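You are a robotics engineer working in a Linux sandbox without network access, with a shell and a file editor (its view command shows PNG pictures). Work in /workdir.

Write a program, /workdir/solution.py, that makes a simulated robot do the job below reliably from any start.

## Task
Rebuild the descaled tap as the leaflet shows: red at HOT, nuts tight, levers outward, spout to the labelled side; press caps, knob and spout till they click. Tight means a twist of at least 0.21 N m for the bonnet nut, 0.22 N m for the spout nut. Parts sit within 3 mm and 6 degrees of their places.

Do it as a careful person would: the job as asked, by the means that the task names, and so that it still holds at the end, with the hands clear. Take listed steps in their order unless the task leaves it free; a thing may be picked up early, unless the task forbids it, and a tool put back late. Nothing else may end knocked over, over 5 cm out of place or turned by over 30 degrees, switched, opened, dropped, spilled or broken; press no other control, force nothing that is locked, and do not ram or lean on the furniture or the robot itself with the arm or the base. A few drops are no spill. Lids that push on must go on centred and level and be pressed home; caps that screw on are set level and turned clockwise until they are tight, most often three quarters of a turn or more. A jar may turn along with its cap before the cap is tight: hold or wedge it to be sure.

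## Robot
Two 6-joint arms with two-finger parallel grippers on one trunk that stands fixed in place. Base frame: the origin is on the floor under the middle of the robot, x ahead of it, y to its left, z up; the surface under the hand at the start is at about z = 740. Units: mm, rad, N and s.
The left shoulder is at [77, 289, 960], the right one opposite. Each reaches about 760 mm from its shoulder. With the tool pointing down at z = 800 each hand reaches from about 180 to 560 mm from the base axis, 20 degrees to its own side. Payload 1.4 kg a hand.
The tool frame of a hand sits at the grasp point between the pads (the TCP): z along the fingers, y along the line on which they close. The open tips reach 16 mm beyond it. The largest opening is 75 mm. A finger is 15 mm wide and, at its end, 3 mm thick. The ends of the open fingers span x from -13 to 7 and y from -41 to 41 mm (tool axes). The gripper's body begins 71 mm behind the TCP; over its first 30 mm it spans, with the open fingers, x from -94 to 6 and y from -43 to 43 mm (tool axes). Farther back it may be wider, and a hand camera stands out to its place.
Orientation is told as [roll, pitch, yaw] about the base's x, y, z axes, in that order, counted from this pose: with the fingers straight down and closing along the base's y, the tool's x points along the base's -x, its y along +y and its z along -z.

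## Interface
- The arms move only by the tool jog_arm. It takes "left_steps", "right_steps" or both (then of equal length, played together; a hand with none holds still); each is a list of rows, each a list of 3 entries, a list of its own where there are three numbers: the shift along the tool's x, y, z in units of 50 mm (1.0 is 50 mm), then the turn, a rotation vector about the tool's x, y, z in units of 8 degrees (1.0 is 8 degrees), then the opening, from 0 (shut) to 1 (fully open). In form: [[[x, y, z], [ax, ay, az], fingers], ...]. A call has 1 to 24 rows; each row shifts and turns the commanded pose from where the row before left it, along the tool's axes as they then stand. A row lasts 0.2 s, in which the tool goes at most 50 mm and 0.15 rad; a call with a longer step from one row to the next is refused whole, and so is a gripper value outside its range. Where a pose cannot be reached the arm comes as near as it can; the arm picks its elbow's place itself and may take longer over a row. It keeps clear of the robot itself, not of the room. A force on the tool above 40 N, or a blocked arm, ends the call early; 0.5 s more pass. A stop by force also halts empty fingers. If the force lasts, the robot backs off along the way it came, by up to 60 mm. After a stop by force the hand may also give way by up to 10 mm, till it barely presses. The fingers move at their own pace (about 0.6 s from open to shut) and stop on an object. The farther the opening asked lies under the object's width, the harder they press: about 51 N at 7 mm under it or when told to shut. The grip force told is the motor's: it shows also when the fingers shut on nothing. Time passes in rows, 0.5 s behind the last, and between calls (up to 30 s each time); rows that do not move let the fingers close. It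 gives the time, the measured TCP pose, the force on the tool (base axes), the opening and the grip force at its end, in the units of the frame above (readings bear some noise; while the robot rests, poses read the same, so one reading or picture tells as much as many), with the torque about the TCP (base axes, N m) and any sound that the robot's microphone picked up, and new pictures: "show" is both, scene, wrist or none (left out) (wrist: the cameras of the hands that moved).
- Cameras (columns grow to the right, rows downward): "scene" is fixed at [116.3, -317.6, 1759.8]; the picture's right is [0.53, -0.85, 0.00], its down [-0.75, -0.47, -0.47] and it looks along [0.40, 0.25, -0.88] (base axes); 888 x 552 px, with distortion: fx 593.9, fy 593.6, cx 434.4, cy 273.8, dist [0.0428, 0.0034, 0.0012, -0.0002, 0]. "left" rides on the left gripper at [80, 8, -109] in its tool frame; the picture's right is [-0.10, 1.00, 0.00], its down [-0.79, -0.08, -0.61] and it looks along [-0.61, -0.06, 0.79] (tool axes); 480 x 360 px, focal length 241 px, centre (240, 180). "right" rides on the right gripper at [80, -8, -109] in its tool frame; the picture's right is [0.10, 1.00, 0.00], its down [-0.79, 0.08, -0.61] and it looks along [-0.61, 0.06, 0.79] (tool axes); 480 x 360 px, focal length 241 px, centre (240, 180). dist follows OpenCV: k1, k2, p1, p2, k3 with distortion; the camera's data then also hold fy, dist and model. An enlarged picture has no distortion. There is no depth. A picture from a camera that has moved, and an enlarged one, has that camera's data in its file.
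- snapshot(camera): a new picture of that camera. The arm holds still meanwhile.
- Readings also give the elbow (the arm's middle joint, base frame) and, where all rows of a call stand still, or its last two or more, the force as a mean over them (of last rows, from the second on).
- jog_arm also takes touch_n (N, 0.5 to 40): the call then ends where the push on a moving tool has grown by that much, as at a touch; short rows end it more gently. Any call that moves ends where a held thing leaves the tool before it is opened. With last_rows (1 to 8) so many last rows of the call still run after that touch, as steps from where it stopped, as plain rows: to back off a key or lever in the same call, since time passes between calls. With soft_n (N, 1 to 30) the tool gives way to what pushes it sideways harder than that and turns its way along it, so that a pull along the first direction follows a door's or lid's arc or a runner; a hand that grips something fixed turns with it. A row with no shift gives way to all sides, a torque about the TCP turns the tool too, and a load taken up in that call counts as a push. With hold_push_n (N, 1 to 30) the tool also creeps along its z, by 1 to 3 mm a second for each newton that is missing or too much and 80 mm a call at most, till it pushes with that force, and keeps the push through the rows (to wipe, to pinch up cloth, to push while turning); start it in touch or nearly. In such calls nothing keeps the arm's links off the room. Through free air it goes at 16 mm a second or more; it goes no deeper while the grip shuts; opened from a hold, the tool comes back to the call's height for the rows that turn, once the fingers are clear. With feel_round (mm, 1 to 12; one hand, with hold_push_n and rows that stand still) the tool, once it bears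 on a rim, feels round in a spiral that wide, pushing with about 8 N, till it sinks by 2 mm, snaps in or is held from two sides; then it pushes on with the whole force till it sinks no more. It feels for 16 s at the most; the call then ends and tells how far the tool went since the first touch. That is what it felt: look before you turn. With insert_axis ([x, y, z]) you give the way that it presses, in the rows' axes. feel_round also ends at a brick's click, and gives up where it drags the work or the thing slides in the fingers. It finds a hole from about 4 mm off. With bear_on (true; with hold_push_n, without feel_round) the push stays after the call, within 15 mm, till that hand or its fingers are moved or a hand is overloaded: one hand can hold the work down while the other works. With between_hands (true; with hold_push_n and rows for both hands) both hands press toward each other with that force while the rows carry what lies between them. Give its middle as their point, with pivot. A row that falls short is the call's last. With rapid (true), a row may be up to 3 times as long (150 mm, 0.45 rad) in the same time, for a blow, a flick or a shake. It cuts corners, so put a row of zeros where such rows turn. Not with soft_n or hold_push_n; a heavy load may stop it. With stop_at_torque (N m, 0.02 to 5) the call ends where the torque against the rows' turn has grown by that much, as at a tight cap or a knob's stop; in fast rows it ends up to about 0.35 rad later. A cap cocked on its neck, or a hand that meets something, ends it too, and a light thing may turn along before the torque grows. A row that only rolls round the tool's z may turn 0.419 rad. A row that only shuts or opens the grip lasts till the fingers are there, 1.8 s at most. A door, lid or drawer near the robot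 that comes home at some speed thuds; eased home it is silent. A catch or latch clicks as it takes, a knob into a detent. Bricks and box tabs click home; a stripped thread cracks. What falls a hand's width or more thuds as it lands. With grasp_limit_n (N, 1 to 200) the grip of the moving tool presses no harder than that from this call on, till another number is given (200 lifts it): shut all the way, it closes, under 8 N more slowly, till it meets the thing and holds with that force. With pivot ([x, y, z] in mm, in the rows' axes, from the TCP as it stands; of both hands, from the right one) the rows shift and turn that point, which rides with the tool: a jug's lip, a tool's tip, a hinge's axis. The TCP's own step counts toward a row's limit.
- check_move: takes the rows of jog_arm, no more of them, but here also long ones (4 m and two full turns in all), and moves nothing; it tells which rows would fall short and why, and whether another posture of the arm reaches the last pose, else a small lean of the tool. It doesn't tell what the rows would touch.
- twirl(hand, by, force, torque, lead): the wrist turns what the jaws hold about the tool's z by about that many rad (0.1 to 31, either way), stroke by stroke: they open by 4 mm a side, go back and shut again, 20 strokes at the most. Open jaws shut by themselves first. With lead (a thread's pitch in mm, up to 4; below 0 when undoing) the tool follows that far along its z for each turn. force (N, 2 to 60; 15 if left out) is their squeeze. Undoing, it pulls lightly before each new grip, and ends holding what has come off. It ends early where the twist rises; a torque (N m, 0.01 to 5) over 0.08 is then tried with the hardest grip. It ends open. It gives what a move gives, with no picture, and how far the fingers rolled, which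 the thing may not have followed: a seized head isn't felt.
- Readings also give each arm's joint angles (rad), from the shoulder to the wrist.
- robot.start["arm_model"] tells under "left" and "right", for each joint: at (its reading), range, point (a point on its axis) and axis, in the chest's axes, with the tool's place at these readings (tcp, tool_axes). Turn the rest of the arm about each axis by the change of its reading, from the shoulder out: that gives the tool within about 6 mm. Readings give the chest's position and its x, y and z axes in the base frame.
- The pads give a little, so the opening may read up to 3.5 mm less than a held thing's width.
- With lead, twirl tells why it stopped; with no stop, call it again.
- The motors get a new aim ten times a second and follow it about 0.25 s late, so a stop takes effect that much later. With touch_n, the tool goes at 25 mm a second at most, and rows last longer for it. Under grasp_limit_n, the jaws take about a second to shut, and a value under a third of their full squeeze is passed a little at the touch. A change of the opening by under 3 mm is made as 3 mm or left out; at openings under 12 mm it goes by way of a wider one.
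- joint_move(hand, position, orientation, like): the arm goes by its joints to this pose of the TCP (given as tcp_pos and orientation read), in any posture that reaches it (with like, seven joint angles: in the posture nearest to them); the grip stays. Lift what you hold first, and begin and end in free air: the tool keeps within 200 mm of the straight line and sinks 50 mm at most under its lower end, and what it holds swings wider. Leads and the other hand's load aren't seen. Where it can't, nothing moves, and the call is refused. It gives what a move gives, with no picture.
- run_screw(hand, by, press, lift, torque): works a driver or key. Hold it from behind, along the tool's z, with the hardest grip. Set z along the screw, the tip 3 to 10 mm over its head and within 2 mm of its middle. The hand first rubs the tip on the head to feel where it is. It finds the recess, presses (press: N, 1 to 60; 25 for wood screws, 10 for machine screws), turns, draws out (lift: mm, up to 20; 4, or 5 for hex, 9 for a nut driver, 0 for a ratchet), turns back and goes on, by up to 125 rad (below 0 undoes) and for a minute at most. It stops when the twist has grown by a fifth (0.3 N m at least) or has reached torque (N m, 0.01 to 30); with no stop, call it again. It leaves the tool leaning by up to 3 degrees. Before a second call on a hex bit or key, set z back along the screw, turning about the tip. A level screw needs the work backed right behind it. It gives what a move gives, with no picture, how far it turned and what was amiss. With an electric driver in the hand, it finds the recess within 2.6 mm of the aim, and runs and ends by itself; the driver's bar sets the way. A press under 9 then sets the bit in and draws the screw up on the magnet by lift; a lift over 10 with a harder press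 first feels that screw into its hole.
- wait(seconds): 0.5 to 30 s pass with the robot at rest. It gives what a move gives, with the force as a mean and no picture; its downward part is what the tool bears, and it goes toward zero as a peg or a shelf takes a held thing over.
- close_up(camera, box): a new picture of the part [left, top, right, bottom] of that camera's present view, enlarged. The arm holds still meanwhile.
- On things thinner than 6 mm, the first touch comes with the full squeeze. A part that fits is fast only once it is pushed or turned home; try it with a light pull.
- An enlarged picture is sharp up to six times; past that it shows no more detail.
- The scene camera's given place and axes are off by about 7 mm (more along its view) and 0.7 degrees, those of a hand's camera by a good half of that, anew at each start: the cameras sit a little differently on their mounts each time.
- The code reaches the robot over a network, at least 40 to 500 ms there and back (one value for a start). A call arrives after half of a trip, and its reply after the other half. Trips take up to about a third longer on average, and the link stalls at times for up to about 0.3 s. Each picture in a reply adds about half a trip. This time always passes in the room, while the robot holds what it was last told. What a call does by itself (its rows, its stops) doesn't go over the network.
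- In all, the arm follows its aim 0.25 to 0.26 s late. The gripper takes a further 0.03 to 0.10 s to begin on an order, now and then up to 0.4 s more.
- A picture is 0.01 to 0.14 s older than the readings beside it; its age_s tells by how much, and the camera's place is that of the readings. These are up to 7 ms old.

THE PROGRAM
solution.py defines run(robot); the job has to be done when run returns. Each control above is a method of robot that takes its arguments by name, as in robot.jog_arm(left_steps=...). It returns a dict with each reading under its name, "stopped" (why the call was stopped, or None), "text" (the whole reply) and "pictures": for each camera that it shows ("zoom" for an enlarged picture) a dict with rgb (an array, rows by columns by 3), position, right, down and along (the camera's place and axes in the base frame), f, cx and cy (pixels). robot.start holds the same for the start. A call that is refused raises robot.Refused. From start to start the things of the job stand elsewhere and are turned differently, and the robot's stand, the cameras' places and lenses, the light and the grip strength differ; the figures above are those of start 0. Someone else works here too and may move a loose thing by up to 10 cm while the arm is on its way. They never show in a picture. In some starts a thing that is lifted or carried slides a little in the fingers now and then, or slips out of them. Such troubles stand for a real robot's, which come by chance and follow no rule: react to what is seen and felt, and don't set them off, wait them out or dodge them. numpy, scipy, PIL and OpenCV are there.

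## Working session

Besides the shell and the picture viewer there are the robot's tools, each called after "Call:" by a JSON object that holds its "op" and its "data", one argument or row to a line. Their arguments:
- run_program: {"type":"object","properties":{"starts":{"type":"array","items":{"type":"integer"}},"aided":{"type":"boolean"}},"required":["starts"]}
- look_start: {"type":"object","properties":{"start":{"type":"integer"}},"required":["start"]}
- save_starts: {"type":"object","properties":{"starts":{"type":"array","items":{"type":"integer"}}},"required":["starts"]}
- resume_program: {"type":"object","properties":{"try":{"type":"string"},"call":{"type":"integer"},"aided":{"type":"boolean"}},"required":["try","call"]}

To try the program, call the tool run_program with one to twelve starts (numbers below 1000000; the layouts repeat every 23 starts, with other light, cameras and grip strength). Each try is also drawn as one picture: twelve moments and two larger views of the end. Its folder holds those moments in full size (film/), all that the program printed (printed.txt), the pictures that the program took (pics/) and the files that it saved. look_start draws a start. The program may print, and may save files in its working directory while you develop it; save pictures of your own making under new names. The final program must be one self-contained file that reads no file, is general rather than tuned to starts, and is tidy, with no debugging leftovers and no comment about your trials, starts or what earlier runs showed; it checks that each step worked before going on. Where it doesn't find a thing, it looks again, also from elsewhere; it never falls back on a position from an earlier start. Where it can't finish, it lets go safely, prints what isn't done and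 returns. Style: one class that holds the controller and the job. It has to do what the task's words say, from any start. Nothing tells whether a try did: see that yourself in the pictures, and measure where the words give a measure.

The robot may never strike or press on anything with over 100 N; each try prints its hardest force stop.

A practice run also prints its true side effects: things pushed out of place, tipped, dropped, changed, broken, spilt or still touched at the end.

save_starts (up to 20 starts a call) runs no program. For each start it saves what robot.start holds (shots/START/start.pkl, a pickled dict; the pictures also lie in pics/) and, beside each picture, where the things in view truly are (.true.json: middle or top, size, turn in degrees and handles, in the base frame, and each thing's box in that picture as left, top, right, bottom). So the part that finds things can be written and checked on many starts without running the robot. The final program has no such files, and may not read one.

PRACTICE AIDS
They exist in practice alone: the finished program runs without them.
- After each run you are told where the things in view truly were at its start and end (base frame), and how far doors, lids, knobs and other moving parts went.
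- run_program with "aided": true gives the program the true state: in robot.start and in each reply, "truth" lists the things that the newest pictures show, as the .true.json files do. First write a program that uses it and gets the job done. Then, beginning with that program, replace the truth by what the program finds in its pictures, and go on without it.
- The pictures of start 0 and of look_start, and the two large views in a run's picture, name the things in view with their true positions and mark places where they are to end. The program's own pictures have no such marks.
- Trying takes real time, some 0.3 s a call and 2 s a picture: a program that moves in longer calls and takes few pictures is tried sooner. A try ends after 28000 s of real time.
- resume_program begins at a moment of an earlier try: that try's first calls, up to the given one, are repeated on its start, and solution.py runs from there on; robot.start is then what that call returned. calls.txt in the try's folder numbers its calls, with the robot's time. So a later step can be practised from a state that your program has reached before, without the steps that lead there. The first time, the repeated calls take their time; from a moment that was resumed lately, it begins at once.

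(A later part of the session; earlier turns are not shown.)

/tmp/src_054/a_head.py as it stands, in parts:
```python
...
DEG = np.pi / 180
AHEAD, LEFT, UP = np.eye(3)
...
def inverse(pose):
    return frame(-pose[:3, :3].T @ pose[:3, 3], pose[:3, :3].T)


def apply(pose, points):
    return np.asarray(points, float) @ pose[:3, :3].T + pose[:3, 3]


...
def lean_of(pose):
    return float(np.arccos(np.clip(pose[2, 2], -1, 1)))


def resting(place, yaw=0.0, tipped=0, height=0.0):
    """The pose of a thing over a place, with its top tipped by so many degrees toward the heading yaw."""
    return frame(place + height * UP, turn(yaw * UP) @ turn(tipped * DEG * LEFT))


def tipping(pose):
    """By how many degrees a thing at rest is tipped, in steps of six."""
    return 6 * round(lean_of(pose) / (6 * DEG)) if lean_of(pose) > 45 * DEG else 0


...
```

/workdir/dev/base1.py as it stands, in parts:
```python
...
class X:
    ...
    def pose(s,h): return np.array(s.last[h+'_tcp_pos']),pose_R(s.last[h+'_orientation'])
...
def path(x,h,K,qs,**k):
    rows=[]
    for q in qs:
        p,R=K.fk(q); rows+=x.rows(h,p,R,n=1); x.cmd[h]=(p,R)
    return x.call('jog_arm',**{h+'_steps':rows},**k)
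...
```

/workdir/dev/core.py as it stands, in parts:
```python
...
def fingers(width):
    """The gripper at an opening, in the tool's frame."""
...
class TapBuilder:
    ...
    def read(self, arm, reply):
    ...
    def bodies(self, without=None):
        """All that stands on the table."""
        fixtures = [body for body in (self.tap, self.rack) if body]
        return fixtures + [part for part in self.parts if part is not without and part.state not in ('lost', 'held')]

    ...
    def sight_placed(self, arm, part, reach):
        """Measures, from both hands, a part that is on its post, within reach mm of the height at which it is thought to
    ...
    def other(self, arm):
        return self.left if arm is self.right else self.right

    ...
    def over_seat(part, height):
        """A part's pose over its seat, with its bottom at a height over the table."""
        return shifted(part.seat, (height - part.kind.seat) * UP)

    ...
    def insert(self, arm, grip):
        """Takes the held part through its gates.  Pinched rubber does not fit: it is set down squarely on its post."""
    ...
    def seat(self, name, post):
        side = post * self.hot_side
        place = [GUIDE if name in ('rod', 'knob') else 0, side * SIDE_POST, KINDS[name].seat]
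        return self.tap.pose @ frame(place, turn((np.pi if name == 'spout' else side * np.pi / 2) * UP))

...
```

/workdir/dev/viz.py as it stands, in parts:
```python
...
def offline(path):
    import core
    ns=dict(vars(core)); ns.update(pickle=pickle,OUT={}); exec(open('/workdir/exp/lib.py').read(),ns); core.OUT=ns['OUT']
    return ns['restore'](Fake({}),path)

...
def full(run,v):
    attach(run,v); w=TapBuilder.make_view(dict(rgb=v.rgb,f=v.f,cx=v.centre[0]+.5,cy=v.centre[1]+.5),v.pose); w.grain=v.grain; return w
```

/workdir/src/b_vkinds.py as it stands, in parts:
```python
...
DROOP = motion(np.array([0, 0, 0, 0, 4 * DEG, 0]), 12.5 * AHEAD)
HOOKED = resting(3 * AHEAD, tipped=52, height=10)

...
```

```bash
cd /workdir && grep -h "RES" runs/055*/trace.txt | cut -c1-330; for r in runs/055*; do echo $r $(head -c 300 $r/printed.txt | head -1); done
```

```text
  RES C 0.45826128461176513 0.09225672168679466 [{'name': 'spout seal', 'centre': [522.0, -104.0, 820.0], 'size': [25.0, 25.0, 10.0], 'yaw': -99.0, 'tilt': 40, 'foot_top_z': [805.0, 835.0]}] False 0.9079899621598319
  RES C 0.25757591263700513 -0.2979840702744241 [{'name': 'spout seal', 'centre': [520.0, -100.0, 823.0], 'size': [25.0, 25.0, 10.0], 'yaw': -90.0, 'tilt': 4, 'foot_top_z': [817.0, 830.0]}] True 2.746743074781434
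  RES D 0.7327422780468089 0.7313318946852405 [{'name': 'spout seal', 'centre': [520.0, -104.0, 820.0], 'size': [25.0, 25.0, 10.0], 'yaw': -125.0, 'tilt': 40, 'foot_top_z': [805.0, 835.0]}] True 39.544177011639746
  RES B 0.832544405887044 -0.23193807789539278 [] False 0.7337313607608895
  RES C 0.5324505641667712 -0.25821389822567653 [{'name': 'spout seal', 'centre': [520.0, -99.0, 823.0], 'size': [25.0, 25.0, 10.0], 'yaw': -88.0, 'tilt': 8, 'foot_top_z': [816.0, 830.0]}] True 7.5398193672464355
  RES C 0.4566464204593477 -0.37190808882019155 [{'name': 'spout seal', 'centre': [518.0, -97.0, 820.0], 'size': [25.0, 25.0, 10.0], 'yaw': -123.0, 'tilt': 40, 'foot_top_z': [805.0, 835.0]}] True 40.32558234704239
  RES D 0.6136047983666094 0.16162338465301218 [] False 1.2949172643104443
  RES D 0.4635623636542018 3.0684135242960338 [{'name': 'spout seal', 'centre': [522.0, -104.0, 820.0], 'size': [25.0, 25.0, 10.0], 'yaw': -101.0, 'tilt': 40, 'foot_top_z': [805.0, 835.0]}] True 40.96024482215048
  RES E 0.8892388170165091 -0.6624855272623336 [{'name': 'spout seal', 'centre': [521.0, -103.0, 820.0], 'size': [25.0, 25.0, 10.0], 'yaw': -74.0, 'tilt': 28, 'foot_top_z': [810.0, 831.0]}] True 28.264982001822013
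  RES E 0.5818739849616007 0.14105043735185063 [{'name': 'spout seal', 'centre': [523.0, -104.0, 820.0], 'size': [25.0, 25.0, 10.0], 'yaw': -137.0, 'tilt': 40, 'foot_top_z': [808.0, 832.0]}] True 41.23273732378412
runs/055_start46 Traceback (most recent call last): | File "solution.py", line 2279, in run | File "solution.py", line 2330, in main | File "solution.py", line 845, in dip | File "solution.py", line 1058, in expect | <run_path>.Setback: the arm stopped: stopped in row 1 (right hand): the held thing left th
runs/055_start47 C:40/0!
runs/055_start48 C:4/3 | D:40/0 | Traceback (most recent call last): | File "solution.py", line 2279, in run | File "solution.py", line 2326, in main | File "solution.py", line 2109, in fetch | File "solution.py", line 1672, in grasp | <run_path>.Setback: it is not where it was
runs/055_start49 B:?/?!
runs/055_start50 C:8/3 | Traceback (most recent call last): | File "solution.py", line 2279, in run | File "solution.py", line 2326, in main | File "solution.py", line 2109, in fetch | File "solution.py", line 1672, in grasp | <run_path>.Setback: it is not where it was
runs/055_start51 C:40/0 | Traceback (most recent call last): | File "solution.py", line 2279, in run | File "solution.py", line 2326, in main | File "solution.py", line 2109, in fetch | File "solution.py", line 1672, in grasp | <run_path>.Setback: it is not where it was
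runs/055_start52 D:?/?!
runs/055_start53 D:40/0 | Traceback (most recent call last): | File "solution.py", line 2279, in run | File "solution.py", line 2326, in main | File "solution.py", line 2109, in fetch | File "solution.py", line 1672, in grasp | <run_path>.Setback: it is not where it was
runs/055_start54 Traceback (most recent call last): | File "solution.py", line 2279, in run | File "solution.py", line 2332, in main | File "solution.py", line 1780, in line_up | File "solution.py", line 1574, in sight_held | <run_path>.Setback: it cannot be seen in the hand
runs/055_start55 E:28/0 | Traceback (most recent call last): | File "solution.py", line 2279, in run | File "solution.py", line 2326, in main | File "solution.py", line 2109, in fetch | File "solution.py", line 1672, in grasp | <run_path>.Setback: it is not where it was
runs/055_start56 E:40/0 | Traceback (most recent call last): | File "solution.py", line 2279, in run | File "solution.py", line 2326, in main | File "solution.py", line 2109, in fetch | File "solution.py", line 1672, in grasp | <run_path>.Setback: it is not where it was
runs/055_start57 Traceback (most recent call last): | File "solution.py", line 2279, in run | File "solution.py", line 2332, in main | File "solution.py", line 1779, in line_up | File "solution.py", line 818, in settle | File "solution.py", line 801, in pulse | File "solution.py", line 1058, in expect | <run_path>.S
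```

```bash
cd /workdir && awk '/^## seal/{f=1} /^## washer/{f=0} f' runs/051_start1/trace.txt | cut -c1-150 | head -70; grep -n "SOFT = \|'seal': kind" runs/05[0134]_start[13]/solution.py runs/054_start23/solution.py
```

```text
## seal right  tipped 0 ('right', 14, 0) yaw 47 24 call 392
    take 1 [402.32  65.51 742.88] [ 2.47 -3.85 40.28  0.09 -0.7  -0.75]
    take 0.35 [401.65  65.72 742.17] [ 4.05 -0.22 18.9   0.49 -0.6  -0.05]
    take 0.07 [401.39  65.46 742.2 ] [ 1.54 -2.35  3.57 -0.28  0.03 -0.11]
    settled [ 1.14 -0.91  0.05  0.5   0.76  0.26]
    width 16.3 3.8
== checkpoint d404 call 404 t 1238.9
   dropped from [412.74  47.35  90.18]
   TRUTH seal dropped [('red cartridge', [437.0, 161.0, 749.0], 143.0, 102), ('spout seal', [398.0, 51.0, 745.0], -73.0, 0)]
== checkpoint f407 call 407 t 1243.4
    found seal  [405.1  59.6 744.5] 0 0 1.76
   TRUTH seal found [405.  60. 744.] [('red cartridge', [437.0, 161.0, 749.0], 143.0, 102), ('spout seal', [398.0, 51.0, 745.0], -73.0, 0)]
## seal right  tipped 0 ('right', 14, 0) yaw 46 24 call 417
    take 1 [404.65  61.33 742.74] [-0.37 -1.   40.26  0.74  0.76  0.14]
    take 0.35 [403.24  61.74 742.24] [ 2.33 -0.79 15.95  0.23  0.36  0.03]
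    take 0.07 [403.48  61.87 742.16] [ 1.84 -0.88  4.64  0.38  0.26 -0.09]
    settled [ 0.21 -0.2   0.43  0.97  1.35 -0.27]
    width 15.9 4.9
   [442] jog_arm  ["right hand out of reach, approached as far as the arm can: row 1 (row 1: the arm can't take that pose from this posture; short by 
   TRUTH seal aside [('seat washer', [353.0, 29.0, 745.0], -93.0, 0), ('red cartridge', [437.0, 161.0, 749.0], 143.0, 102), ('spout seal', [373.0, 49.
seal OK
=== drop test bell call 447 t 1322.7
## bell right  tipped 0 ('right', 26, 0) yaw -9 31 call 447
    take 1 [ 474.03 -365.11  739.33] [-3.9   2.05 36.68  0.62  0.76  0.08]
    take 0.35 [ 473.72 -365.88  739.43] [-1.27  1.36 11.97  0.47  0.29 -0.05]
    take 0.07 [ 474.91 -365.4   739.16] [-2.31  0.68  1.61  0.35  0.51  0.02]
    settled [ 0.41 -0.75  0.24  0.04 -0.07  0.18]
    width 45.9 38.4
== checkpoint d461 call 461 t 1349.9
   [462] jog_arm  ['heard: thud']
   dropped from [ 480.25 -313.41  181.96]
   TRUTH bell dropped []
== checkpoint f464 call 464 t 1354.2
    found bell  [ 430.4 -295.   761.8] 180 -180 1.63
   TRUTH bell found [ 430. -295.  762.] []
## bell right relay tipped 180 ('right', 146, 0) yaw -70 -260 call 470
    take 1 [ 429.82 -293.61  783.77] [ 1.01 -1.31 39.55 -0.72 -0.6   1.2 ]
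    take 0.35 [ 429.91 -293.77  782.82] [ 0.12  0.35 13.96 -0.28 -0.1   0.15]
    take 0.07 [ 430.14 -293.87  783.26] [-0.61  0.6   1.34 -0.13  0.05  0.18]
    settled [ 0.45 -0.05  0.54 -0.67 -0.1   0.16]
    width 45.5 37.6
## bell left relay tipped 90 ('left', 326, 0) yaw -80 -130 call 487
bell: it is not where it was
== checkpoint f493 call 493 t 1430.4
    found bell  [424.  -51.5 763.4] 90 -66 1.29
   TRUTH bell found [424. -52. 763.] [('red cartridge', [437.0, 161.0, 749.0], 143.0, 102), ('valve bell', [413.0, -55.0, 764.0], 5.0, 108)]
## bell left relay tipped 90 ('left', 116, 0) yaw -66 -100 call 569
    take 1 [421.61 -45.4  763.01] [-4.11 12.88 42.14  0.1  -0.23  9.16]
bell: it is not where it was
== checkpoint f578 call 578 t 1758.3
    found bell  [425.  -53.5 762.7] 90 -65 1.32
   TRUTH bell found [425. -53. 763.] [('red cartridge', [437.0, 161.0, 749.0], 143.0, 102), ('valve bell', [413.0, -55.0, 764.0], 5.0, 108)]
## bell left relay tipped 90 ('left', 116, 0) yaw -65 -100 call 665
    take 1 [421.9  -44.22 761.76] [-3.73 10.07 41.08  0.1  -0.02 10.53]
    take 0.35 [422.09 -46.14 762.18] [ 0.67  0.55 15.65 -0.12 -0.03  2.16]
    take 0.07 [422.01 -47.1  762.78] [ 2.66 -1.36  5.29 -0.44 -0.73  0.37]
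    settled [-0.29 -0.51 -0.13 -0.22  0.11  0.21]
    width 45.5 38.2
## bell right relay tipped 90 ('right', 326, 0) yaw 80 -230 call 687
bell: it is not where it was
== checkpoint f692 call 692 t 2165.6
=== drop test knob call 692 t 2165.6
## knob right  tipped 0 ('right', 26, 0) yaw -16 23 call 692
    take 1 [ 563.97 -449.34  738.83] [ 2.03  5.05 43.27  0.56 -0.72  0.94]
    take 0.35 [ 562.76 -452.02  739.47] [ 3.    2.65 14.79  0.22 -0.56  0.05]
    take 0.07 [ 562.77 -452.25  739.51] [ 1.44  2.43  3.61  0.04 -0.29  0.11]
    settled [-0.46  0.98 -0.25 -0.77  0.41  0.62]
    width 14.8 40.4
== checkpoint d704 call 704 t 2187.3
   [705] jog_arm  ['heard: thud']
runs/050_start1/solution.py:504:    'seal': kind(2, 24.9, 20, (80,), 66, [(0, -2, 70)], entry=1),
runs/050_start1/solution.py:519:SOFT = {'seal': 17.0, 'washer': 13.3}
runs/051_start1/solution.py:516:    'seal': kind(2, 24.9, 20, (80,), 66, [(0, -2, 70)], entry=1),
runs/051_start1/solution.py:531:SOFT = {'seal': 17.0, 'washer': 13.3}
runs/051_start3/solution.py:516:    'seal': kind(2, 24.9, 20, (80,), 66, [(0, -2, 70)], entry=1),
runs/051_start3/solution.py:531:SOFT = {'seal': 17.0, 'washer': 13.3}
runs/053_start3/solution.py:525:    'seal': kind(2, 24.9, 20, (80,), 66, [(0, -2, 70)], entry=1),
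runs/053_start3/solution.py:540:SOFT = {'seal': 17.0, 'washer': 13.3}
runs/054_start23/solution.py:525:    'seal': kind(2, 24.9, 20, (80,), 66, [(0, -2, 70)], entry=1),
runs/054_start23/solution.py:540:SOFT = {'seal': 17.0, 'washer': 13.3}
```

```bash
cd /workdir && for s in 23 24 25 26 27 28 29 30 31 32 33 34; do n=$(awk '/^## seal/{f=1} f&&/== checkpoint h/{print $5; exit}' runs/054_start$s/trace.txt); python3 - <<E
import pickle
L=pickle.load(open('runs/054_start$s/log.pkl','rb'))['log']
out=[]
for e in L:
    if $n-6<=e['n']<=$n and e['name']=='jog_arm':
        r=e['reply']; t=[x for x in r['truth'] if 'seal' in x['name']]; h='left' if 'left_steps' in e['args'] else 'right'
        out.append('%.1f:(%d,%d,%d|%d)'%(r[h+'_width'],*[c-o for c,o in zip(t[0]['centre'],(520,-100,820))],t[0]['tilt']) if t else '?')
print($s,h,*out)
E
done
```

```text
23 right 20.3:(0,-1,5|1) 23.0:(0,-1,3|10) 26.1:(0,-1,2|12) 41.3:(0,-1,2|12) 41.3:(0,-1,2|12)
24 right 18.3:(0,0,5|0) 23.6:(0,0,4|3) 26.6:(0,0,4|3) 40.5:(0,0,4|3) 40.5:(0,0,4|3)
25 right 20.2:(0,0,5|0) 23.2:(0,0,3|8) 26.2:(0,0,3|8) 41.3:(0,0,3|8) 41.3:(0,0,3|8)
26 right 19.8:(-1,-1,5|1) 23.0:(0,-1,3|8) 26.2:(0,-1,3|8) 41.0:(0,-1,3|8) 41.0:(0,-1,3|8)
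27 right 20.5:(0,-1,5|2) 23.5:(1,-2,2|15) 26.5:(1,-2,1|22) 40.5:(1,-2,1|22) 40.5:(1,-2,1|22)
28 right 19.8:(0,0,5|1) 23.1:(-1,1,3|9) 26.1:(-1,1,2|14) 40.9:(-1,1,2|14) 40.9:(-1,1,2|14)
29 right 18.4:(0,0,5|1) 23.5:(0,0,4|5) 26.5:(0,0,4|5) 40.5:(0,0,4|5) 40.5:(0,0,4|5)
30 right 20.5:(0,0,5|0) 23.8:(0,-1,3|9) 26.6:(0,-1,2|14) 40.7:(0,-1,2|14) 40.7:(0,-1,2|14)
31 right 20.3:(0,0,5|1) 23.5:(0,1,3|9) 26.7:(-1,1,2|20) 40.6:(-1,1,2|20) 40.6:(-1,1,2|20)
32 right 20.2:(0,0,5|0) 23.4:(0,-1,3|6) 26.5:(0,-1,3|6) 41.4:(0,-1,3|6) 41.4:(0,-1,3|6)
33 right 20.0:(1,0,5|0) 23.0:(1,-1,3|8) 26.0:(1,-1,1|22) 41.2:(1,-1,1|22) 41.2:(1,-1,1|22)
34 left 18.2:(0,0,5|0) 24.3:(-1,-1,3|9) 25.8:(-4,-5,-1|49) 41.0:(-4,-5,-1|49) 41.0:(-4,-5,-1|49)
```

```bash
cd /workdir && for s in 48 50 51 53 55 56; do python3 - <<E
import pickle
L=pickle.load(open('runs/055_start$s/log.pkl','rb'))['log']
out=[];last=None
for e in L[-42:]:
    if e['name']=='jog_arm':
        r=e['reply']; t=[x for x in r['truth'] if 'seal' in x['name']]; h='left' if 'left_steps' in e['args'] else 'right'
        s='%.0f z%.0f:(%d,%d,%d|%d)'%(r[h+'_width'],r[h+'_tcp_pos'][2],*[c-o for c,o in zip(t[0]['centre'],(520,-100,820))],t[0]['tilt']) if t else '?'
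        if s!=last: out.append(s)
        last=s
print($s,h,*out)
E
done
```

```text
48 right 16 z847:(1,0,11|1) 16 z846:(1,0,10|1) 16 z841:(-1,-1,6|2) 42 z841:(0,-4,0|39) 42 z880:(0,-4,0|40) 42 z878:(0,-4,0|40) 42 z856:(0,-4,0|40) 42 z845:(0,-4,0|40) 42 z843:(0,-4,0|40) 42 z842:(0,-4,0|40) 18 z842:(0,-4,0|40) 18 z881:(0,-5,0|40) 75 z966:(0,-5,0|40) 75 z985:(0,-5,0|40) 18 z798:(0,-5,0|40) 18 z799:(0,-5,0|40) 18 z776:(0,-5,0|40) 18 z770:(0,-5,0|40) 21 z770:(0,-5,0|40) 24 z769:(0,-5,0|40) 26 z768:(0,-5,0|40) 41 z768:(0,-5,0|40) 41 z808:(0,-5,0|40) 41 z802:(0,-5,0|40)
50 right 16 z851:(2,0,10|1) 16 z850:(2,0,9|1) 16 z848:(1,-1,7|2) 16 z847:(1,1,7|1) 16 z845:(0,0,5|1) 21 z845:(0,0,5|1) 41 z845:(0,1,3|8) 41 z884:(0,1,3|8) 41 z889:(0,1,3|8) 41 z860:(0,1,3|8) 41 z850:(0,1,3|8) 41 z845:(0,1,3|8) 17 z846:(-1,7,-1|54) 17 z885:(-1,6,-1|54) 75 z972:(-1,6,-1|54) 75 z987:(-1,6,-1|54) 17 z794:(-1,6,-1|54) 17 z773:(-1,6,-1|54) 17 z766:(-1,6,-1|54) 20 z766:(-1,6,-1|54) 23 z766:(-1,6,-1|54) 26 z766:(-1,6,-1|54) 41 z765:(-1,6,-1|54) 41 z806:(-1,6,-1|54)
51 right 16 z841:(1,0,8|1) 16 z837:(0,0,5|0) 20 z836:(0,0,5|0) 41 z835:(-2,3,0|39) 41 z874:(-2,3,0|40) 75 z966:(-2,3,0|40) 75 z986:(-2,3,0|40) 41 z874:(-2,3,0|40) 41 z856:(-2,3,0|40) 41 z845:(-2,3,0|40) 41 z842:(-2,3,0|40) 41 z840:(-2,3,0|40) 41 z837:(-2,3,0|40) 41 z838:(-2,3,0|40) 18 z838:(-2,3,0|40) 18 z873:(-2,4,0|41) 18 z793:(-2,4,0|41) 18 z792:(-2,4,0|41) 18 z774:(-2,4,0|41) 18 z767:(-2,4,0|41) 21 z766:(-2,4,0|41) 24 z765:(-2,4,0|41) 27 z765:(-2,4,0|41) 41 z765:(-2,4,0|41) 41 z806:(-2,4,0|41) 41 z799:(-2,4,0|41)
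53 right 18 z849:(-1,2,13|1) 18 z851:(2,1,13|0) 18 z850:(1,0,13|1) 18 z850:(2,-1,13|1) 18 z851:(2,0,13|1) 18 z845:(1,0,8|1) 41 z846:(2,-4,0|40) 41 z885:(2,-4,0|40) 41 z879:(2,-4,0|40) 41 z857:(2,-4,0|40) 41 z846:(2,-4,0|40) 41 z843:(2,-4,0|40) 17 z843:(2,-4,0|40) 17 z883:(2,-4,0|40) 75 z972:(2,-4,0|40) 75 z988:(2,-4,0|40) 17 z798:(2,-4,0|40) 17 z795:(2,-4,0|40) 17 z774:(2,-4,0|40) 17 z768:(2,-4,0|40) 20 z765:(2,-4,0|40) 23 z765:(2,-4,0|40) 27 z765:(2,-4,0|40) 41 z765:(2,-4,0|40) 41 z807:(2,-4,0|40) 41 z803:(2,-4,0|40)
55 right 21 z838:(2,-1,9|3) 21 z836:(1,-1,7|3) 21 z832:(0,-2,4|6) 25 z832:(1,-3,1|29) 41 z832:(1,-3,0|28) 41 z867:(1,-3,0|28) 41 z875:(1,-3,0|28) 41 z855:(1,-3,0|28) 41 z843:(1,-3,0|28) 41 z841:(1,-3,0|28) 41 z839:(1,-3,0|28) 41 z838:(1,-3,0|28) 17 z838:(1,-3,1|28) 17 z878:(1,-3,0|29) 75 z965:(1,-3,0|29) 75 z986:(1,-3,0|29) 17 z791:(1,-3,0|29) 17 z790:(1,-3,0|29) 17 z770:(1,-3,0|29) 17 z762:(1,-3,0|29) 20 z762:(1,-3,0|29) 23 z762:(1,-3,0|29) 26 z762:(1,-3,0|29) 41 z762:(1,-3,0|29) 41 z802:(1,-3,0|29) 41 z800:(1,-3,0|29)
56 right 21 z855:(3,0,5|4) 21 z860:(2,-1,11|4) 21 z862:(4,-1,11|3) 21 z860:(2,-2,9|3) 21 z854:(2,-2,5|4) 26 z853:(3,-4,0|40) 41 z853:(3,-4,0|40) 41 z895:(3,-4,0|40) 41 z888:(3,-4,0|40) 41 z862:(3,-4,0|40) 41 z851:(3,-4,0|40) 41 z850:(3,-4,0|40) 41 z849:(3,-4,0|40) 41 z845:(3,-4,0|40) 17 z845:(3,-4,0|43) 17 z887:(3,-4,0|43) 75 z968:(3,-4,0|43) 75 z987:(3,-4,0|43) 17 z808:(3,-4,0|43) 17 z799:(3,-4,0|43) 17 z779:(3,-4,0|43) 17 z771:(3,-4,0|43) 20 z771:(3,-4,0|43) 23 z771:(3,-4,0|43) 27 z771:(3,-4,0|43) 41 z770:(3,-4,0|43) 41 z810:(3,-4,0|43) 41 z805:(3,-4,0|43)
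```

```bash
cd /workdir && for s in 23 24 25 26 27 28 29 30 31 32 33 34; do n=$(awk '/^## seal/{f=1} f&&/== checkpoint h/{print $5; exit}' runs/054_start$s/trace.txt); python3 - <<E
import pickle,numpy as np
L=pickle.load(open('runs/054_start$s/log.pkl','rb'))['log']
out=[];p0=None
for e in L:
    if $n-7<=e['n']<$n and 'left_tcp_pos' in e['reply']:
        r=e['reply']; t=[x for x in r['truth'] if 'seal' in x['name']]; h='left' if $s==34 else 'right'
        p=np.array(r[h+'_tcp_pos']); p0=p if p0 is None else p0
        out.append('%.1f/%.1fN d(%.1f,%.1f,%.1f)|%d '%(r[h+'_width'],r[h+'_grasp_force'],*(p-p0),t[0]['tilt']) if t else '?')
print($s,*out)
E
done; python3 - <<'E'
import pickle
for s in (48,51):
  L=pickle.load(open('/workdir/runs/055_start%d/log.pkl'%s,'rb'))['log']
  print([(e['reply']['right_width'],e['reply']['right_grasp_force']) for e in L[-32:] if e['name']=='jog_arm'])
E
```

```text
23 16.0/5.2N d(0.0,0.0,0.0)|2  20.3/1.4N d(-0.1,-0.1,-0.5)|1  23.0/0.0N d(0.0,-0.7,-1.2)|10  26.1/0.2N d(-0.2,-0.3,-1.4)|12  41.3/0.1N d(0.0,-0.1,-1.3)|12 
24 17.6/3.6N d(0.0,0.0,0.0)|0  18.3/3.7N d(0.3,0.6,0.9)|0  23.6/1.0N d(0.3,0.4,0.9)|3  26.6/0.0N d(0.3,0.4,0.9)|3  40.5/0.1N d(0.3,0.4,0.8)|3 
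25 15.9/4.9N d(0.0,0.0,0.0)|0  20.2/1.3N d(0.0,0.1,-0.4)|0  23.2/0.8N d(-0.2,0.6,-0.9)|8  26.2/0.0N d(-0.3,0.6,-1.0)|8  41.3/0.1N d(-0.3,0.7,-1.2)|8 
26 15.7/4.9N d(0.0,0.0,0.0)|0  19.8/0.8N d(-0.1,0.3,1.0)|1  23.0/0.5N d(-0.2,0.3,1.0)|8  26.2/0.1N d(-0.3,0.5,1.0)|8  41.0/0.0N d(-0.2,0.4,0.9)|8 
27 17.0/2.4N d(0.0,0.0,0.0)|1  20.5/2.5N d(0.1,0.1,0.0)|2  23.5/0.2N d(0.4,-0.8,-0.3)|15  26.5/0.0N d(0.4,-1.5,-0.8)|22  40.5/0.3N d(0.4,-1.6,-1.0)|22 
28 15.8/3.9N d(0.0,0.0,0.0)|0  19.8/1.2N d(0.0,-0.1,0.0)|1  23.1/0.5N d(-0.5,0.7,-0.9)|9  26.1/0.4N d(-0.6,0.7,-1.0)|14  40.9/0.1N d(-0.7,0.7,-1.2)|14 
29 17.7/3.7N d(0.0,0.0,0.0)|1  18.4/2.6N d(0.2,-0.2,-0.1)|1  23.5/1.0N d(0.1,0.0,-0.3)|5  26.5/0.1N d(-0.1,0.6,-0.3)|5  40.5/0.0N d(0.1,-0.1,-0.4)|5 
30 17.3/3.7N d(0.0,0.0,0.0)|1  20.5/1.8N d(0.1,-0.2,-0.2)|0  23.8/0.9N d(-0.5,-1.1,-1.2)|9  26.6/0.3N d(-0.8,-0.9,-1.4)|14  40.7/0.0N d(-0.8,-1.1,-1.7)|14 
31 17.3/3.5N d(0.0,0.0,0.0)|2  20.3/1.7N d(0.0,-0.1,-0.1)|1  23.5/0.7N d(-0.2,0.2,-0.5)|9  26.7/0.8N d(-0.1,0.7,-0.8)|20  40.6/0.0N d(-0.2,0.9,-0.9)|20 
32 15.5/4.8N d(0.0,0.0,0.0)|1  20.2/1.3N d(-0.3,-0.1,-1.6)|0  23.4/1.2N d(-0.5,-0.2,-2.5)|6  26.5/0.1N d(-0.3,-0.6,-2.6)|6  41.4/0.1N d(-0.4,-0.4,-2.7)|6 
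33 15.6/5.0N d(0.0,0.0,0.0)|0  20.0/2.0N d(-0.2,-0.3,-1.7)|0  23.0/0.8N d(0.2,-1.2,-2.0)|8  26.0/0.5N d(0.2,-1.2,-2.1)|22  41.2/0.0N d(0.1,-1.0,-2.3)|22 
34 17.5/2.5N d(0.0,0.0,0.0)|0  18.2/2.7N d(0.0,-0.3,-0.2)|0  24.3/0.9N d(-0.1,-0.4,-0.8)|9  25.8/0.0N d(-1.1,-1.2,-1.2)|49  41.0/0.0N d(-1.0,-1.0,-2.0)|49 
[(41.6, 0.0), (41.6, 0.0), (41.6, 0.1), (41.6, 0.0), (41.6, 0.1), (41.6, 0.1), (41.6, 0.0), (41.6, 0.0), (41.6, 0.1), (41.6, 0.0), (18.0, 2.2), (17.6, 0.0), (17.6, 0.0), (17.6, 0.0), (17.6, 0.1), (17.6, 0.0), (17.6, 0.0), (17.6, 0.0), (20.8, 0.1), (23.6, 0.1), (26.4, 0.1), (40.8, 0.0), (40.8, 0.1), (40.8, 0.1)]
[(41.2, 0.0), (41.2, 0.1), (41.2, 0.1), (41.2, 0.0), (41.2, 0.0), (41.2, 0.1), (41.2, 0.0), (41.2, 0.0), (41.2, 0.1), (41.2, 0.0), (41.2, 0.0), (41.2, 0.2), (41.2, 0.0), (41.2, 0.0), (18.0, 0.1), (18.0, 0.0), (18.0, 0.0), (18.0, 0.1), (18.0, 0.1), (18.0, 0.0), (21.0, 0.2), (24.0, 0.1), (27.0, 0.0), (41.0, 0.0), (41.0, 0.0), (41.0, 0.0)]
```

```bash
cd /workdir && cat dev/sp2.py; sed -n 1,60p dev/viz.py; cat dev/ed.py
```

```text
from viz import *
import sys,core
core.TapBuilder.note=lambda *a:None
for run,tag in [('050_start1','h271'),('053_start3','h277')]+[(r[5:],None) for r in sorted(glob.glob('runs/05[03]_*')) if r not in ('runs/050_start1','runs/053_start3')]:
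    run='runs/'+run
    if tag is None:
        L=open(run+'/trace.txt').read(); L=L[L.index('## seal'):]; tag=re.search(r'checkpoint (h\d+)',L).group(1)
    b=offline(run+'/ck_%s.pkl'%tag); core.TapBuilder.note=lambda *a:None; n=int(tag[1:])
    N=pickle.load(open(run+'/log.pkl','rb'))['out']['notes']; N=[x for x in N if x['tag']=='match' and x['n']>n][:2]
    views=[full(run,x['view']) for x in N]; part=[p for p in b.parts if p.name=='seal'][0]
    arm=b.right; eyes=[arm,b.other(arm)]
    others=[Record(pose=v.pose@inverse(e.mount),solids=fingers(e.width)) for v,e in zip(views,eyes)]+b.bodies(part)
    b.look_from_both=lambda *a:(views,others); t=time.time(); print(run,b.sight_placed(arm,part,15),round(time.time()-t,1))
import sys; sys.path.insert(0,'/workdir/dev')
from core import *
from common import mosaic, plots, load_pic
import pickle, time, glob, json
np.set_printoptions(precision=2,suppress=True,linewidth=200)
class Fake:
    def __init__(s,start): s.start=start
def bright(rgb): 
    g=np.median(rgb); return np.clip(255*(rgb/255.)**(np.log(.5)/np.log(max(g,20)/255)),0,255).astype(np.uint8)
def over(view,edges=(),k=1,cols=((0,255,0),(255,0,255),(255,255,0)),text='',crop=None,flip=False):
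    im=cv2.resize(bright(view.rgb),None,fx=k,fy=k,interpolation=cv2.INTER_CUBIC)
    for e,c in zip(edges,cols*9):
        for u in project(view,e[:,:3]):
            x,y=((u+.5)*k-.5).round().astype(int)
            if 0<x<im.shape[1] and 0<y<im.shape[0]: im[y-1:y+1,x-1:x+1]=c
    if crop is not None:
        u=((project(view,crop[0])+.5)*k).astype(int); h=crop[1]; im=np.pad(im,((h,h),(h,h),(0,0))); u=np.clip(u,0,[im.shape[1]-2*h,im.shape[0]-2*h]); im=im[u[1]:u[1]+2*h,u[0]:u[0]+2*h].copy()
    if flip: im=im[::-1,::-1].copy()
    cv2.putText(im,text,(4,14),0,.5,(255,255,255),1,cv2.LINE_AA); return im
def offline(path):
    import core
    ns=dict(vars(core)); ns.update(pickle=pickle,OUT={}); exec(open('/workdir/exp/lib.py').read(),ns); core.OUT=ns['OUT']
    return ns['restore'](Fake({}),path)

def pic_files(run):
    return sorted((f for f in glob.glob(run+'/pics/*.png') if not f.split('/')[-1].startswith('000_')),key=lambda f:int(f.split('/')[-1].split('_')[0]))
def attach(run,v,files={}):
    if not hasattr(v,'rgb'):
        if run not in files: files[run]=pic_files(run)
        v.rgb=load_pic(files[run][v.pic])['rgb']
    return v
def full(run,v):
    attach(run,v); w=TapBuilder.make_view(dict(rgb=v.rgb,f=v.f,cx=v.centre[0]+.5,cy=v.centre[1]+.5),v.pose); w.grain=v.grain; return w
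def sub(path,old,new):
    path='/workdir/'+path; s=open(path).read(); assert s.count(old)==1,(path,old,s.count(old)); open(path,'w').write(s.replace(old,new))
def redef(path,name,new):
    """replace method/function `name` by new text"""
    import re
    path='/workdir/'+path; L=open(path).read().split('\n')
    i=[k for k,l in enumerate(L) if re.match(r'\s*def %s\('%name,l) and len(l)-len(l.lstrip())<=4]; assert len(i)==1,(name,i); i=i[0]
    ind=len(L[i])-len(L[i].lstrip()); j=i+1
    while j<len(L) and (not L[j].strip() or len(L[j])-len(L[j].lstrip())>ind): j+=1
    while not L[j-1].strip(): j-=1
    if L[i-1].strip()=='@staticmethod': i-=1
    new=new.strip('\n')
    open(path,'w').write('\n'.join(L[:i]+([new] if new else [])+L[j+(0 if new else 1):]))
```

```bash
cd /workdir && python3 - <<'E'
import sys; sys.path.insert(0,'/workdir/dev'); from ed import *
sub('src/a_head.py',"if lean_of(pose) > 45 * DEG else 0","if lean_of(pose) > 26 * DEG else 0")
sub('src/b_vkinds.py',"HOOKED = resting(3 * AHEAD, tipped=52, height=10)","HOOKED = resting(2 * AHEAD, tipped=46, height=10)")
E
cat > dev/sp3.py <<'E'
from viz import *
import sys,core
for run in sorted(glob.glob('runs/055*'))+sorted(glob.glob('runs/054*'))+['runs/053_start3','runs/050_start1']:
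    P=pickle.load(open(run+'/log.pkl','rb')); L=P['log']; N=P['out']['notes']
    rel=[]
    for i,e in enumerate(L[1:],1):
        r=e['reply']; t=[x for x in r.get('truth') or [] if 'seal' in x['name']]
        if e['name']=='jog_arm' and t and t[0]['centre'][2]>812 and abs(t[0]['centre'][0]-520)<9 and abs(t[0]['centre'][1]+100)<9:
            for h in 'left','right':
                prev=[x['reply'][h+'_width'] for x in L[max(0,i-4):i] if h+'_width' in x['reply']]
                if h+'_steps' in e['args'] and 39<r[h+'_width']<43 and prev and prev[-1]<28: rel.append((e['n'],h,t[0]))
    for n,h,t in rel[:2]:
        b=offline(run+'/ck_cal.pkl'); core.TapBuilder.note=lambda *a:None
        if '055' not in run:
            for p,post in zip(b.parts[:3],(1,0,-1)): p.state='fitted'; p.pose=p.seat=b.seat('ring',post)
        M=[x for x in N if x['tag']=='match' and x['n']>n][:2]
        views=[full(run,x['view']) for x in M]; part=[p for p in b.parts if p.name=='seal'][0]
        part.seat=b.seat('seal',0); part.pose=b.over_seat(part,80); part.state='loose'
        arm=getattr(b,h); eyes=[arm,b.other(arm)]
        others=[Record(pose=v.pose@inverse(e.mount),solids=fingers(w)) for v,e,w in zip(views,eyes,(41,75))]+b.bodies(part)
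        b.look_from_both=lambda *a:(views,others); t0=time.time(); s=b.sight_placed(arm,part,15)
        print(run,n,s,'tilt %.0f true %s'%(lean_of(part.pose)/DEG,t['tilt']),(apply(part.pose,5*UP)-t['centre']).round(1),round(time.time()-t0,1))
E
dev/mk.sh && python3 dev/sp3.py 2>&1 | cut -c1-190
```

```text
    placed [  0.36  -0.89   9.83   8.8   43.11 -94.57] [0.44 0.43 0.49 0.41 0.44 0.31 0.35 0.37 0.35 0.38 0.35 0.4  0.5  0.36 0.83 0.  ]
runs/055_start47 140 True tilt 39 true 40 [-6.9 13.1 -0.3] 2.7
    placed [-0.09  0.18 12.2  -1.44  2.34 -0.  ] [0.88 0.  ]
runs/055_start48 139 True tilt 3 true 4 [ 4.4 14.6  0.2] 0.2
    placed [ -0.25  -1.04   9.95  31.1   30.5  -85.41] [0.36 0.45 0.49 0.36 0.36 0.45 0.33 0.38 0.34 0.35 0.48 0.31 0.74 0.88 0.  ]
runs/055_start48 213 True tilt 40 true 39 [ 4.  14.  -0.2] 2.7
    placed [ 0.12  0.07 11.86 -7.13 -2.16 -0.17] [0.87 0.  ]
runs/055_start50 144 True tilt 7 true 8 [21.9 19.9 -0.2] 0.2
    placed [ 0.  0. 14.  0.  0.  0.] [-0.1 -0.1 -0.1 -0.1 -0.1 -0.1 -0.1 -0.1 -0.1 -0.1 -0.1 -0.1 -0.1 -0.1 -0.1 -0.1 -0.1  0. ]
runs/055_start50 168 False tilt 0 true 54 [23.  14.2  6. ] 0.7
    placed [ -0.83   1.08   9.87 -42.96  21.05 112.38] [0.52 0.49 0.53 0.52 0.52 0.5  0.43 0.57 0.89 0.  ]
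runs/055_start51 139 True tilt 40 true 39 [-13.4   9.9  -0.3] 1.8
    placed [ 0.  0. 14.  0.  0.  0.] [-0.1 -0.1 -0.1 -0.1 -0.1 -0.1 -0.1 -0.1 -0.1 -0.1 -0.1 -0.1 -0.1 -0.1 -0.1 -0.1 -0.1  0. ]
runs/055_start51 171 False tilt 0 true 41 [-10.8   5.1   5. ] 0.7
    placed [  0.51  -1.04   9.7   10.33  43.14 -94.04] [0.41 0.41 0.48 0.43 0.41 0.33 0.35 0.41 0.34 0.39 0.38 0.32 0.43 0.38 0.86 0.  ]
runs/055_start53 133 True tilt 39 true 40 [ 7.3 -1.  -0.4] 2.7
    placed [ 0.  0. 14.  0.  0.  0.] [-0.1 -0.1 -0.1 -0.1 -0.1 -0.1 -0.1 -0.1 -0.1 -0.1 -0.1 -0.1 -0.1 -0.1 -0.1 -0.1 -0.1  0. ]
runs/055_start53 156 False tilt 0 true 40 [5.3 2.9 5. ] 0.7
    placed [ 0.07 -0.37  9.83 27.08  7.69 -1.62] [0.87 0.  ]
runs/055_start55 166 True tilt 28 true 28 [-1.6  8.7  0.2] 0.2
    placed [ 0.  0. 14.  0.  0.  0.] [-0.1 -0.1 -0.1 -0.1 -0.1 -0.1 -0.1 -0.1 -0.1 -0.1 -0.1 -0.1 -0.1 -0.1 -0.1 -0.1 -0.1  0. ]
runs/055_start55 195 False tilt 0 true 29 [-2.2 11.4  5. ] 0.7
    placed [  1.07  -1.23  10.12   8.42  40.55 -60.98] [0.49 0.38 0.48 0.45 0.49 0.46 0.42 0.41 0.38 0.37 0.37 0.36 0.29 0.34 0.55 0.84 0.  ]
runs/055_start56 173 True tilt 40 true 40 [12.5 32.6 -0. ] 2.9
    placed [ 0.  0. 14.  0.  0.  0.] [-0.1 -0.1 -0.1 -0.1 -0.1 -0.1 -0.1 -0.1 -0.1 -0.1 -0.1 -0.1 -0.1 -0.1 -0.1 -0.1 -0.1  0. ]
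runs/055_start56 198 False tilt 0 true 43 [ 9.1 36.   5. ] 0.7
    placed [ 0.16 -0.21 11.04 13.03 -0.09  0.01] [0.88 0.  ]
runs/054_start23 269 True tilt 13 true 12 [-2.8 -4.  -0.1] 0.2
    placed [ 0.46 -0.09 12.41  1.42  1.93 -0.  ] [0.89 0.  ]
runs/054_start24 253 True tilt 2 true 3 [ 5.2 -3.  -0.6] 0.2
    placed [ 0.15 -0.37 11.84 -6.23 -4.75  0.23] [0.87 0.  ]
runs/054_start25 252 True tilt 8 true 8 [ 3.4  4.4 -0.2] 0.2
    placed [-0.38  0.27 11.96  8.33  1.52 -0.12] [0.88 0.  ]
runs/054_start26 284 True tilt 9 true 8 [-0.2 -2.3 -0.1] 0.2
    placed [-0.14  0.19 10.44 19.18  9.21 -1.23] [0.85 0.  ]
runs/054_start27 252 True tilt 21 true 22 [ 5.7 -3.4  0.1] 0.2
    placed [-0.13 -0.05 11.14 -9.71 -9.98  0.46] [0.88 0.  ]
runs/054_start28 271 True tilt 14 true 14 [-11.9   4.4  -0. ] 0.2
    placed [ 0.22  0.2  12.68 -4.04 -2.21 -0.  ] [0.88 0.  ]
runs/054_start29 262 True tilt 5 true 5 [ 8.3 -7.6 -0.3] 0.2
    placed [-0.22  0.01 11.42 13.45  3.56 -0.49] [0.89 0.  ]
runs/054_start30 277 True tilt 14 true 14 [-6.8 -5.8  0.3] 0.2
    placed [  0.05  -0.3   10.58 -17.63  -7.27  -0.99] [0.89 0.  ]
runs/054_start31 254 True tilt 19 true 20 [ 3.2  2.6 -0.7] 0.2
    placed [-0.08  0.24 12.    6.57 -0.05  0.  ] [0.88 0.  ]
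runs/054_start32 248 True tilt 7 true 6 [-19.5  -9.6  -0. ] 0.2
    placed [-0.13 -0.03 10.26 14.65 17.01  0.94] [0.74 0.39 0.76 0.74 0.6  0.44 0.47 0.43 0.37 0.33 0.36 0.44 0.38 0.44 0.54 0.72 0.  ]
runs/054_start33 277 True tilt 23 true 22 [ 8.3  6.5 -0.1] 3.1
    placed [  -1.26   -1.62    9.96   54.59   17.59 -106.92] [0.34 0.45 0.42 0.43 0.34 0.31 0.41 0.49 0.42 0.45 0.48 0.41 0.66 0.88 0.  ]
runs/054_start34 254 True tilt 49 true 49 [  4.5 -13.9   0.3] 2.5
    placed [  -3.08   -1.54    9.59   71.65   14.47 -132.52] [0.45 0.48 0.59 0.41 0.45 0.43 0.38 0.37 0.4  0.39 0.51 0.45 0.88 0.  ]
runs/053_start3 276 True tilt 56 true 56 [12.  -6.3 -0.6] 2.3
    placed [ -1.03   0.02   9.86 -48.11 -15.93 132.88] [0.35 0.44 0.44 0.39 0.35 0.34 0.42 0.45 0.45 0.52 0.9  0.  ]
runs/053_start3 1932 True tilt 39 true 40 [11.6 -6.7 -0.3] 1.9
```

```bash
cd /workdir && python3 - <<'E'
import pickle,glob,re,numpy as np
for name,lo,hi in (('seal',14.5,18.5),('washer',11,14.5)):
  for r in sorted(glob.glob('runs/054*')):
    T=open(r+'/trace.txt').read(); L=pickle.load(open(r+'/log.pkl','rb'))['log']
    picks=[(int(n),nm,h) for nm,h,n in re.findall(r'## (.*?) (left|right).* call (\d+)',T)]
    out=[]
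    for (n,nm,h),(n2,_,_) in zip(picks,picks[1:]):
        if nm==name:
            g=[(e['reply'][h+'_grasp_force'],e['reply'][h+'_width']) for e in L if n<e['n']<min(n2,n+60) and h+'_width' in e['reply'] and lo<e['reply'][h+'_width']<hi]
            if g: g=np.array(g); out.append('%.1f/%.1f/%.1f w%.1f'%(g[:,0].min(),np.percentile(g[:,0],10),np.median(g[:,0]),np.median(g[:,1])))
    print(name,r[-2:],out)
E
```

```text
seal 23 ['4.7/4.8/5.2 w16.0']
seal 24 ['3.5/3.6/3.9 w17.6']
seal 25 ['4.6/4.7/5.1 w15.9']
seal 26 ['4.0/4.3/4.6 w15.7']
seal 27 ['0.0/2.2/2.7 w17.0']
seal 28 ['3.9/3.9/4.3 w15.5']
seal 29 ['2.6/3.3/3.5 w17.7']
seal 30 ['3.4/3.5/4.0 w17.3']
seal 31 ['2.8/2.9/3.3 w17.3']
seal 32 ['4.4/4.4/4.8 w15.5']
seal 33 ['4.6/4.8/5.1 w15.6']
seal 34 []
washer 23 ['4.9/5.0/5.4 w13.3']
washer 24 ['4.5/5.0/5.3 w13.9', '5.0/5.2/5.4 w13.3']
washer 25 ['6.3/6.4/6.6 w12.7', '3.6/3.7/4.1 w13.5']
washer 26 ['6.9/7.2/7.3 w13.1', '6.1/6.3/6.7 w12.8']
washer 27 ['3.7/3.8/4.1 w13.8', '8.0/8.1/8.5 w12.5']
washer 28 ['3.7/3.7/4.0 w13.9']
washer 29 ['7.4/7.7/8.0 w12.6', '10.4/10.4/10.9 w12.1']
washer 30 ['6.2/6.3/6.5 w13.0', '3.6/3.8/4.1 w13.7']
washer 31 ['3.7/3.7/4.0 w13.8', '6.1/6.2/6.5 w13.1', '5.8/5.8/6.2 w13.1']
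washer 32 ['3.5/3.7/4.1 w14.0', '3.7/3.9/4.1 w14.0']
washer 33 ['3.3/3.5/3.8 w13.6', '3.0/3.4/3.8 w13.6']
washer 34 []
```

```bash
cd /workdir && python3 - <<'E'
import pickle
L=pickle.load(open('runs/054_start27/log.pkl','rb'))['log']
print([(e['n'],e['name'][:3],e['reply']['right_width'],e['reply']['right_grasp_force']) for e in L if 205<e['n']<253 and 'right_width' in e['reply']])
E
grep -n "^## seal\|^## washer" runs/054_start27/trace.txt
```

```text
[(206, 'jog', 46.5, 37.0), (209, 'jog', 46.5, 36.6), (212, 'jog', 46.5, 37.1), (213, 'jog', 46.5, 36.2), (216, 'jog', 46.5, 36.6), (217, 'jog', 64.5, 0.1), (218, 'jog', 64.5, 0.2), (221, 'jog', 64.5, 0.2), (222, 'jog', 64.5, 0.0), (223, 'joi', 64.5, 0.0), (224, 'jog', 40.5, 0.1), (226, 'jog', 40.5, 0.1), (228, 'jog', 40.5, 0.0), (230, 'jog', 40.5, 0.0), (231, 'jog', 40.5, 0.1), (232, 'jog', 17.0, 2.7), (233, 'jog', 17.0, 2.7), (234, 'jog', 17.0, 2.5), (235, 'jog', 17.0, 3.1), (236, 'jog', 17.0, 2.7), (237, 'jog', 17.0, 2.5), (240, 'jog', 17.0, 3.0), (241, 'jog', 17.0, 2.2), (242, 'jog', 17.0, 2.6), (245, 'jog', 17.0, 2.8), (246, 'jog', 17.0, 2.4), (249, 'jog', 20.5, 2.5), (250, 'jog', 23.5, 0.2), (251, 'jog', 26.5, 0.0), (252, 'jog', 40.5, 0.3)]
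99:## seal right  tipped 0 ('right', 14, 0) yaw 43 23 call 220
163:## washer right  tipped 0 ('right', 26, 0) yaw 54 30 call 341
182:## washer right  tipped 0 ('right', 20, 0) yaw 79 14 call 388
```

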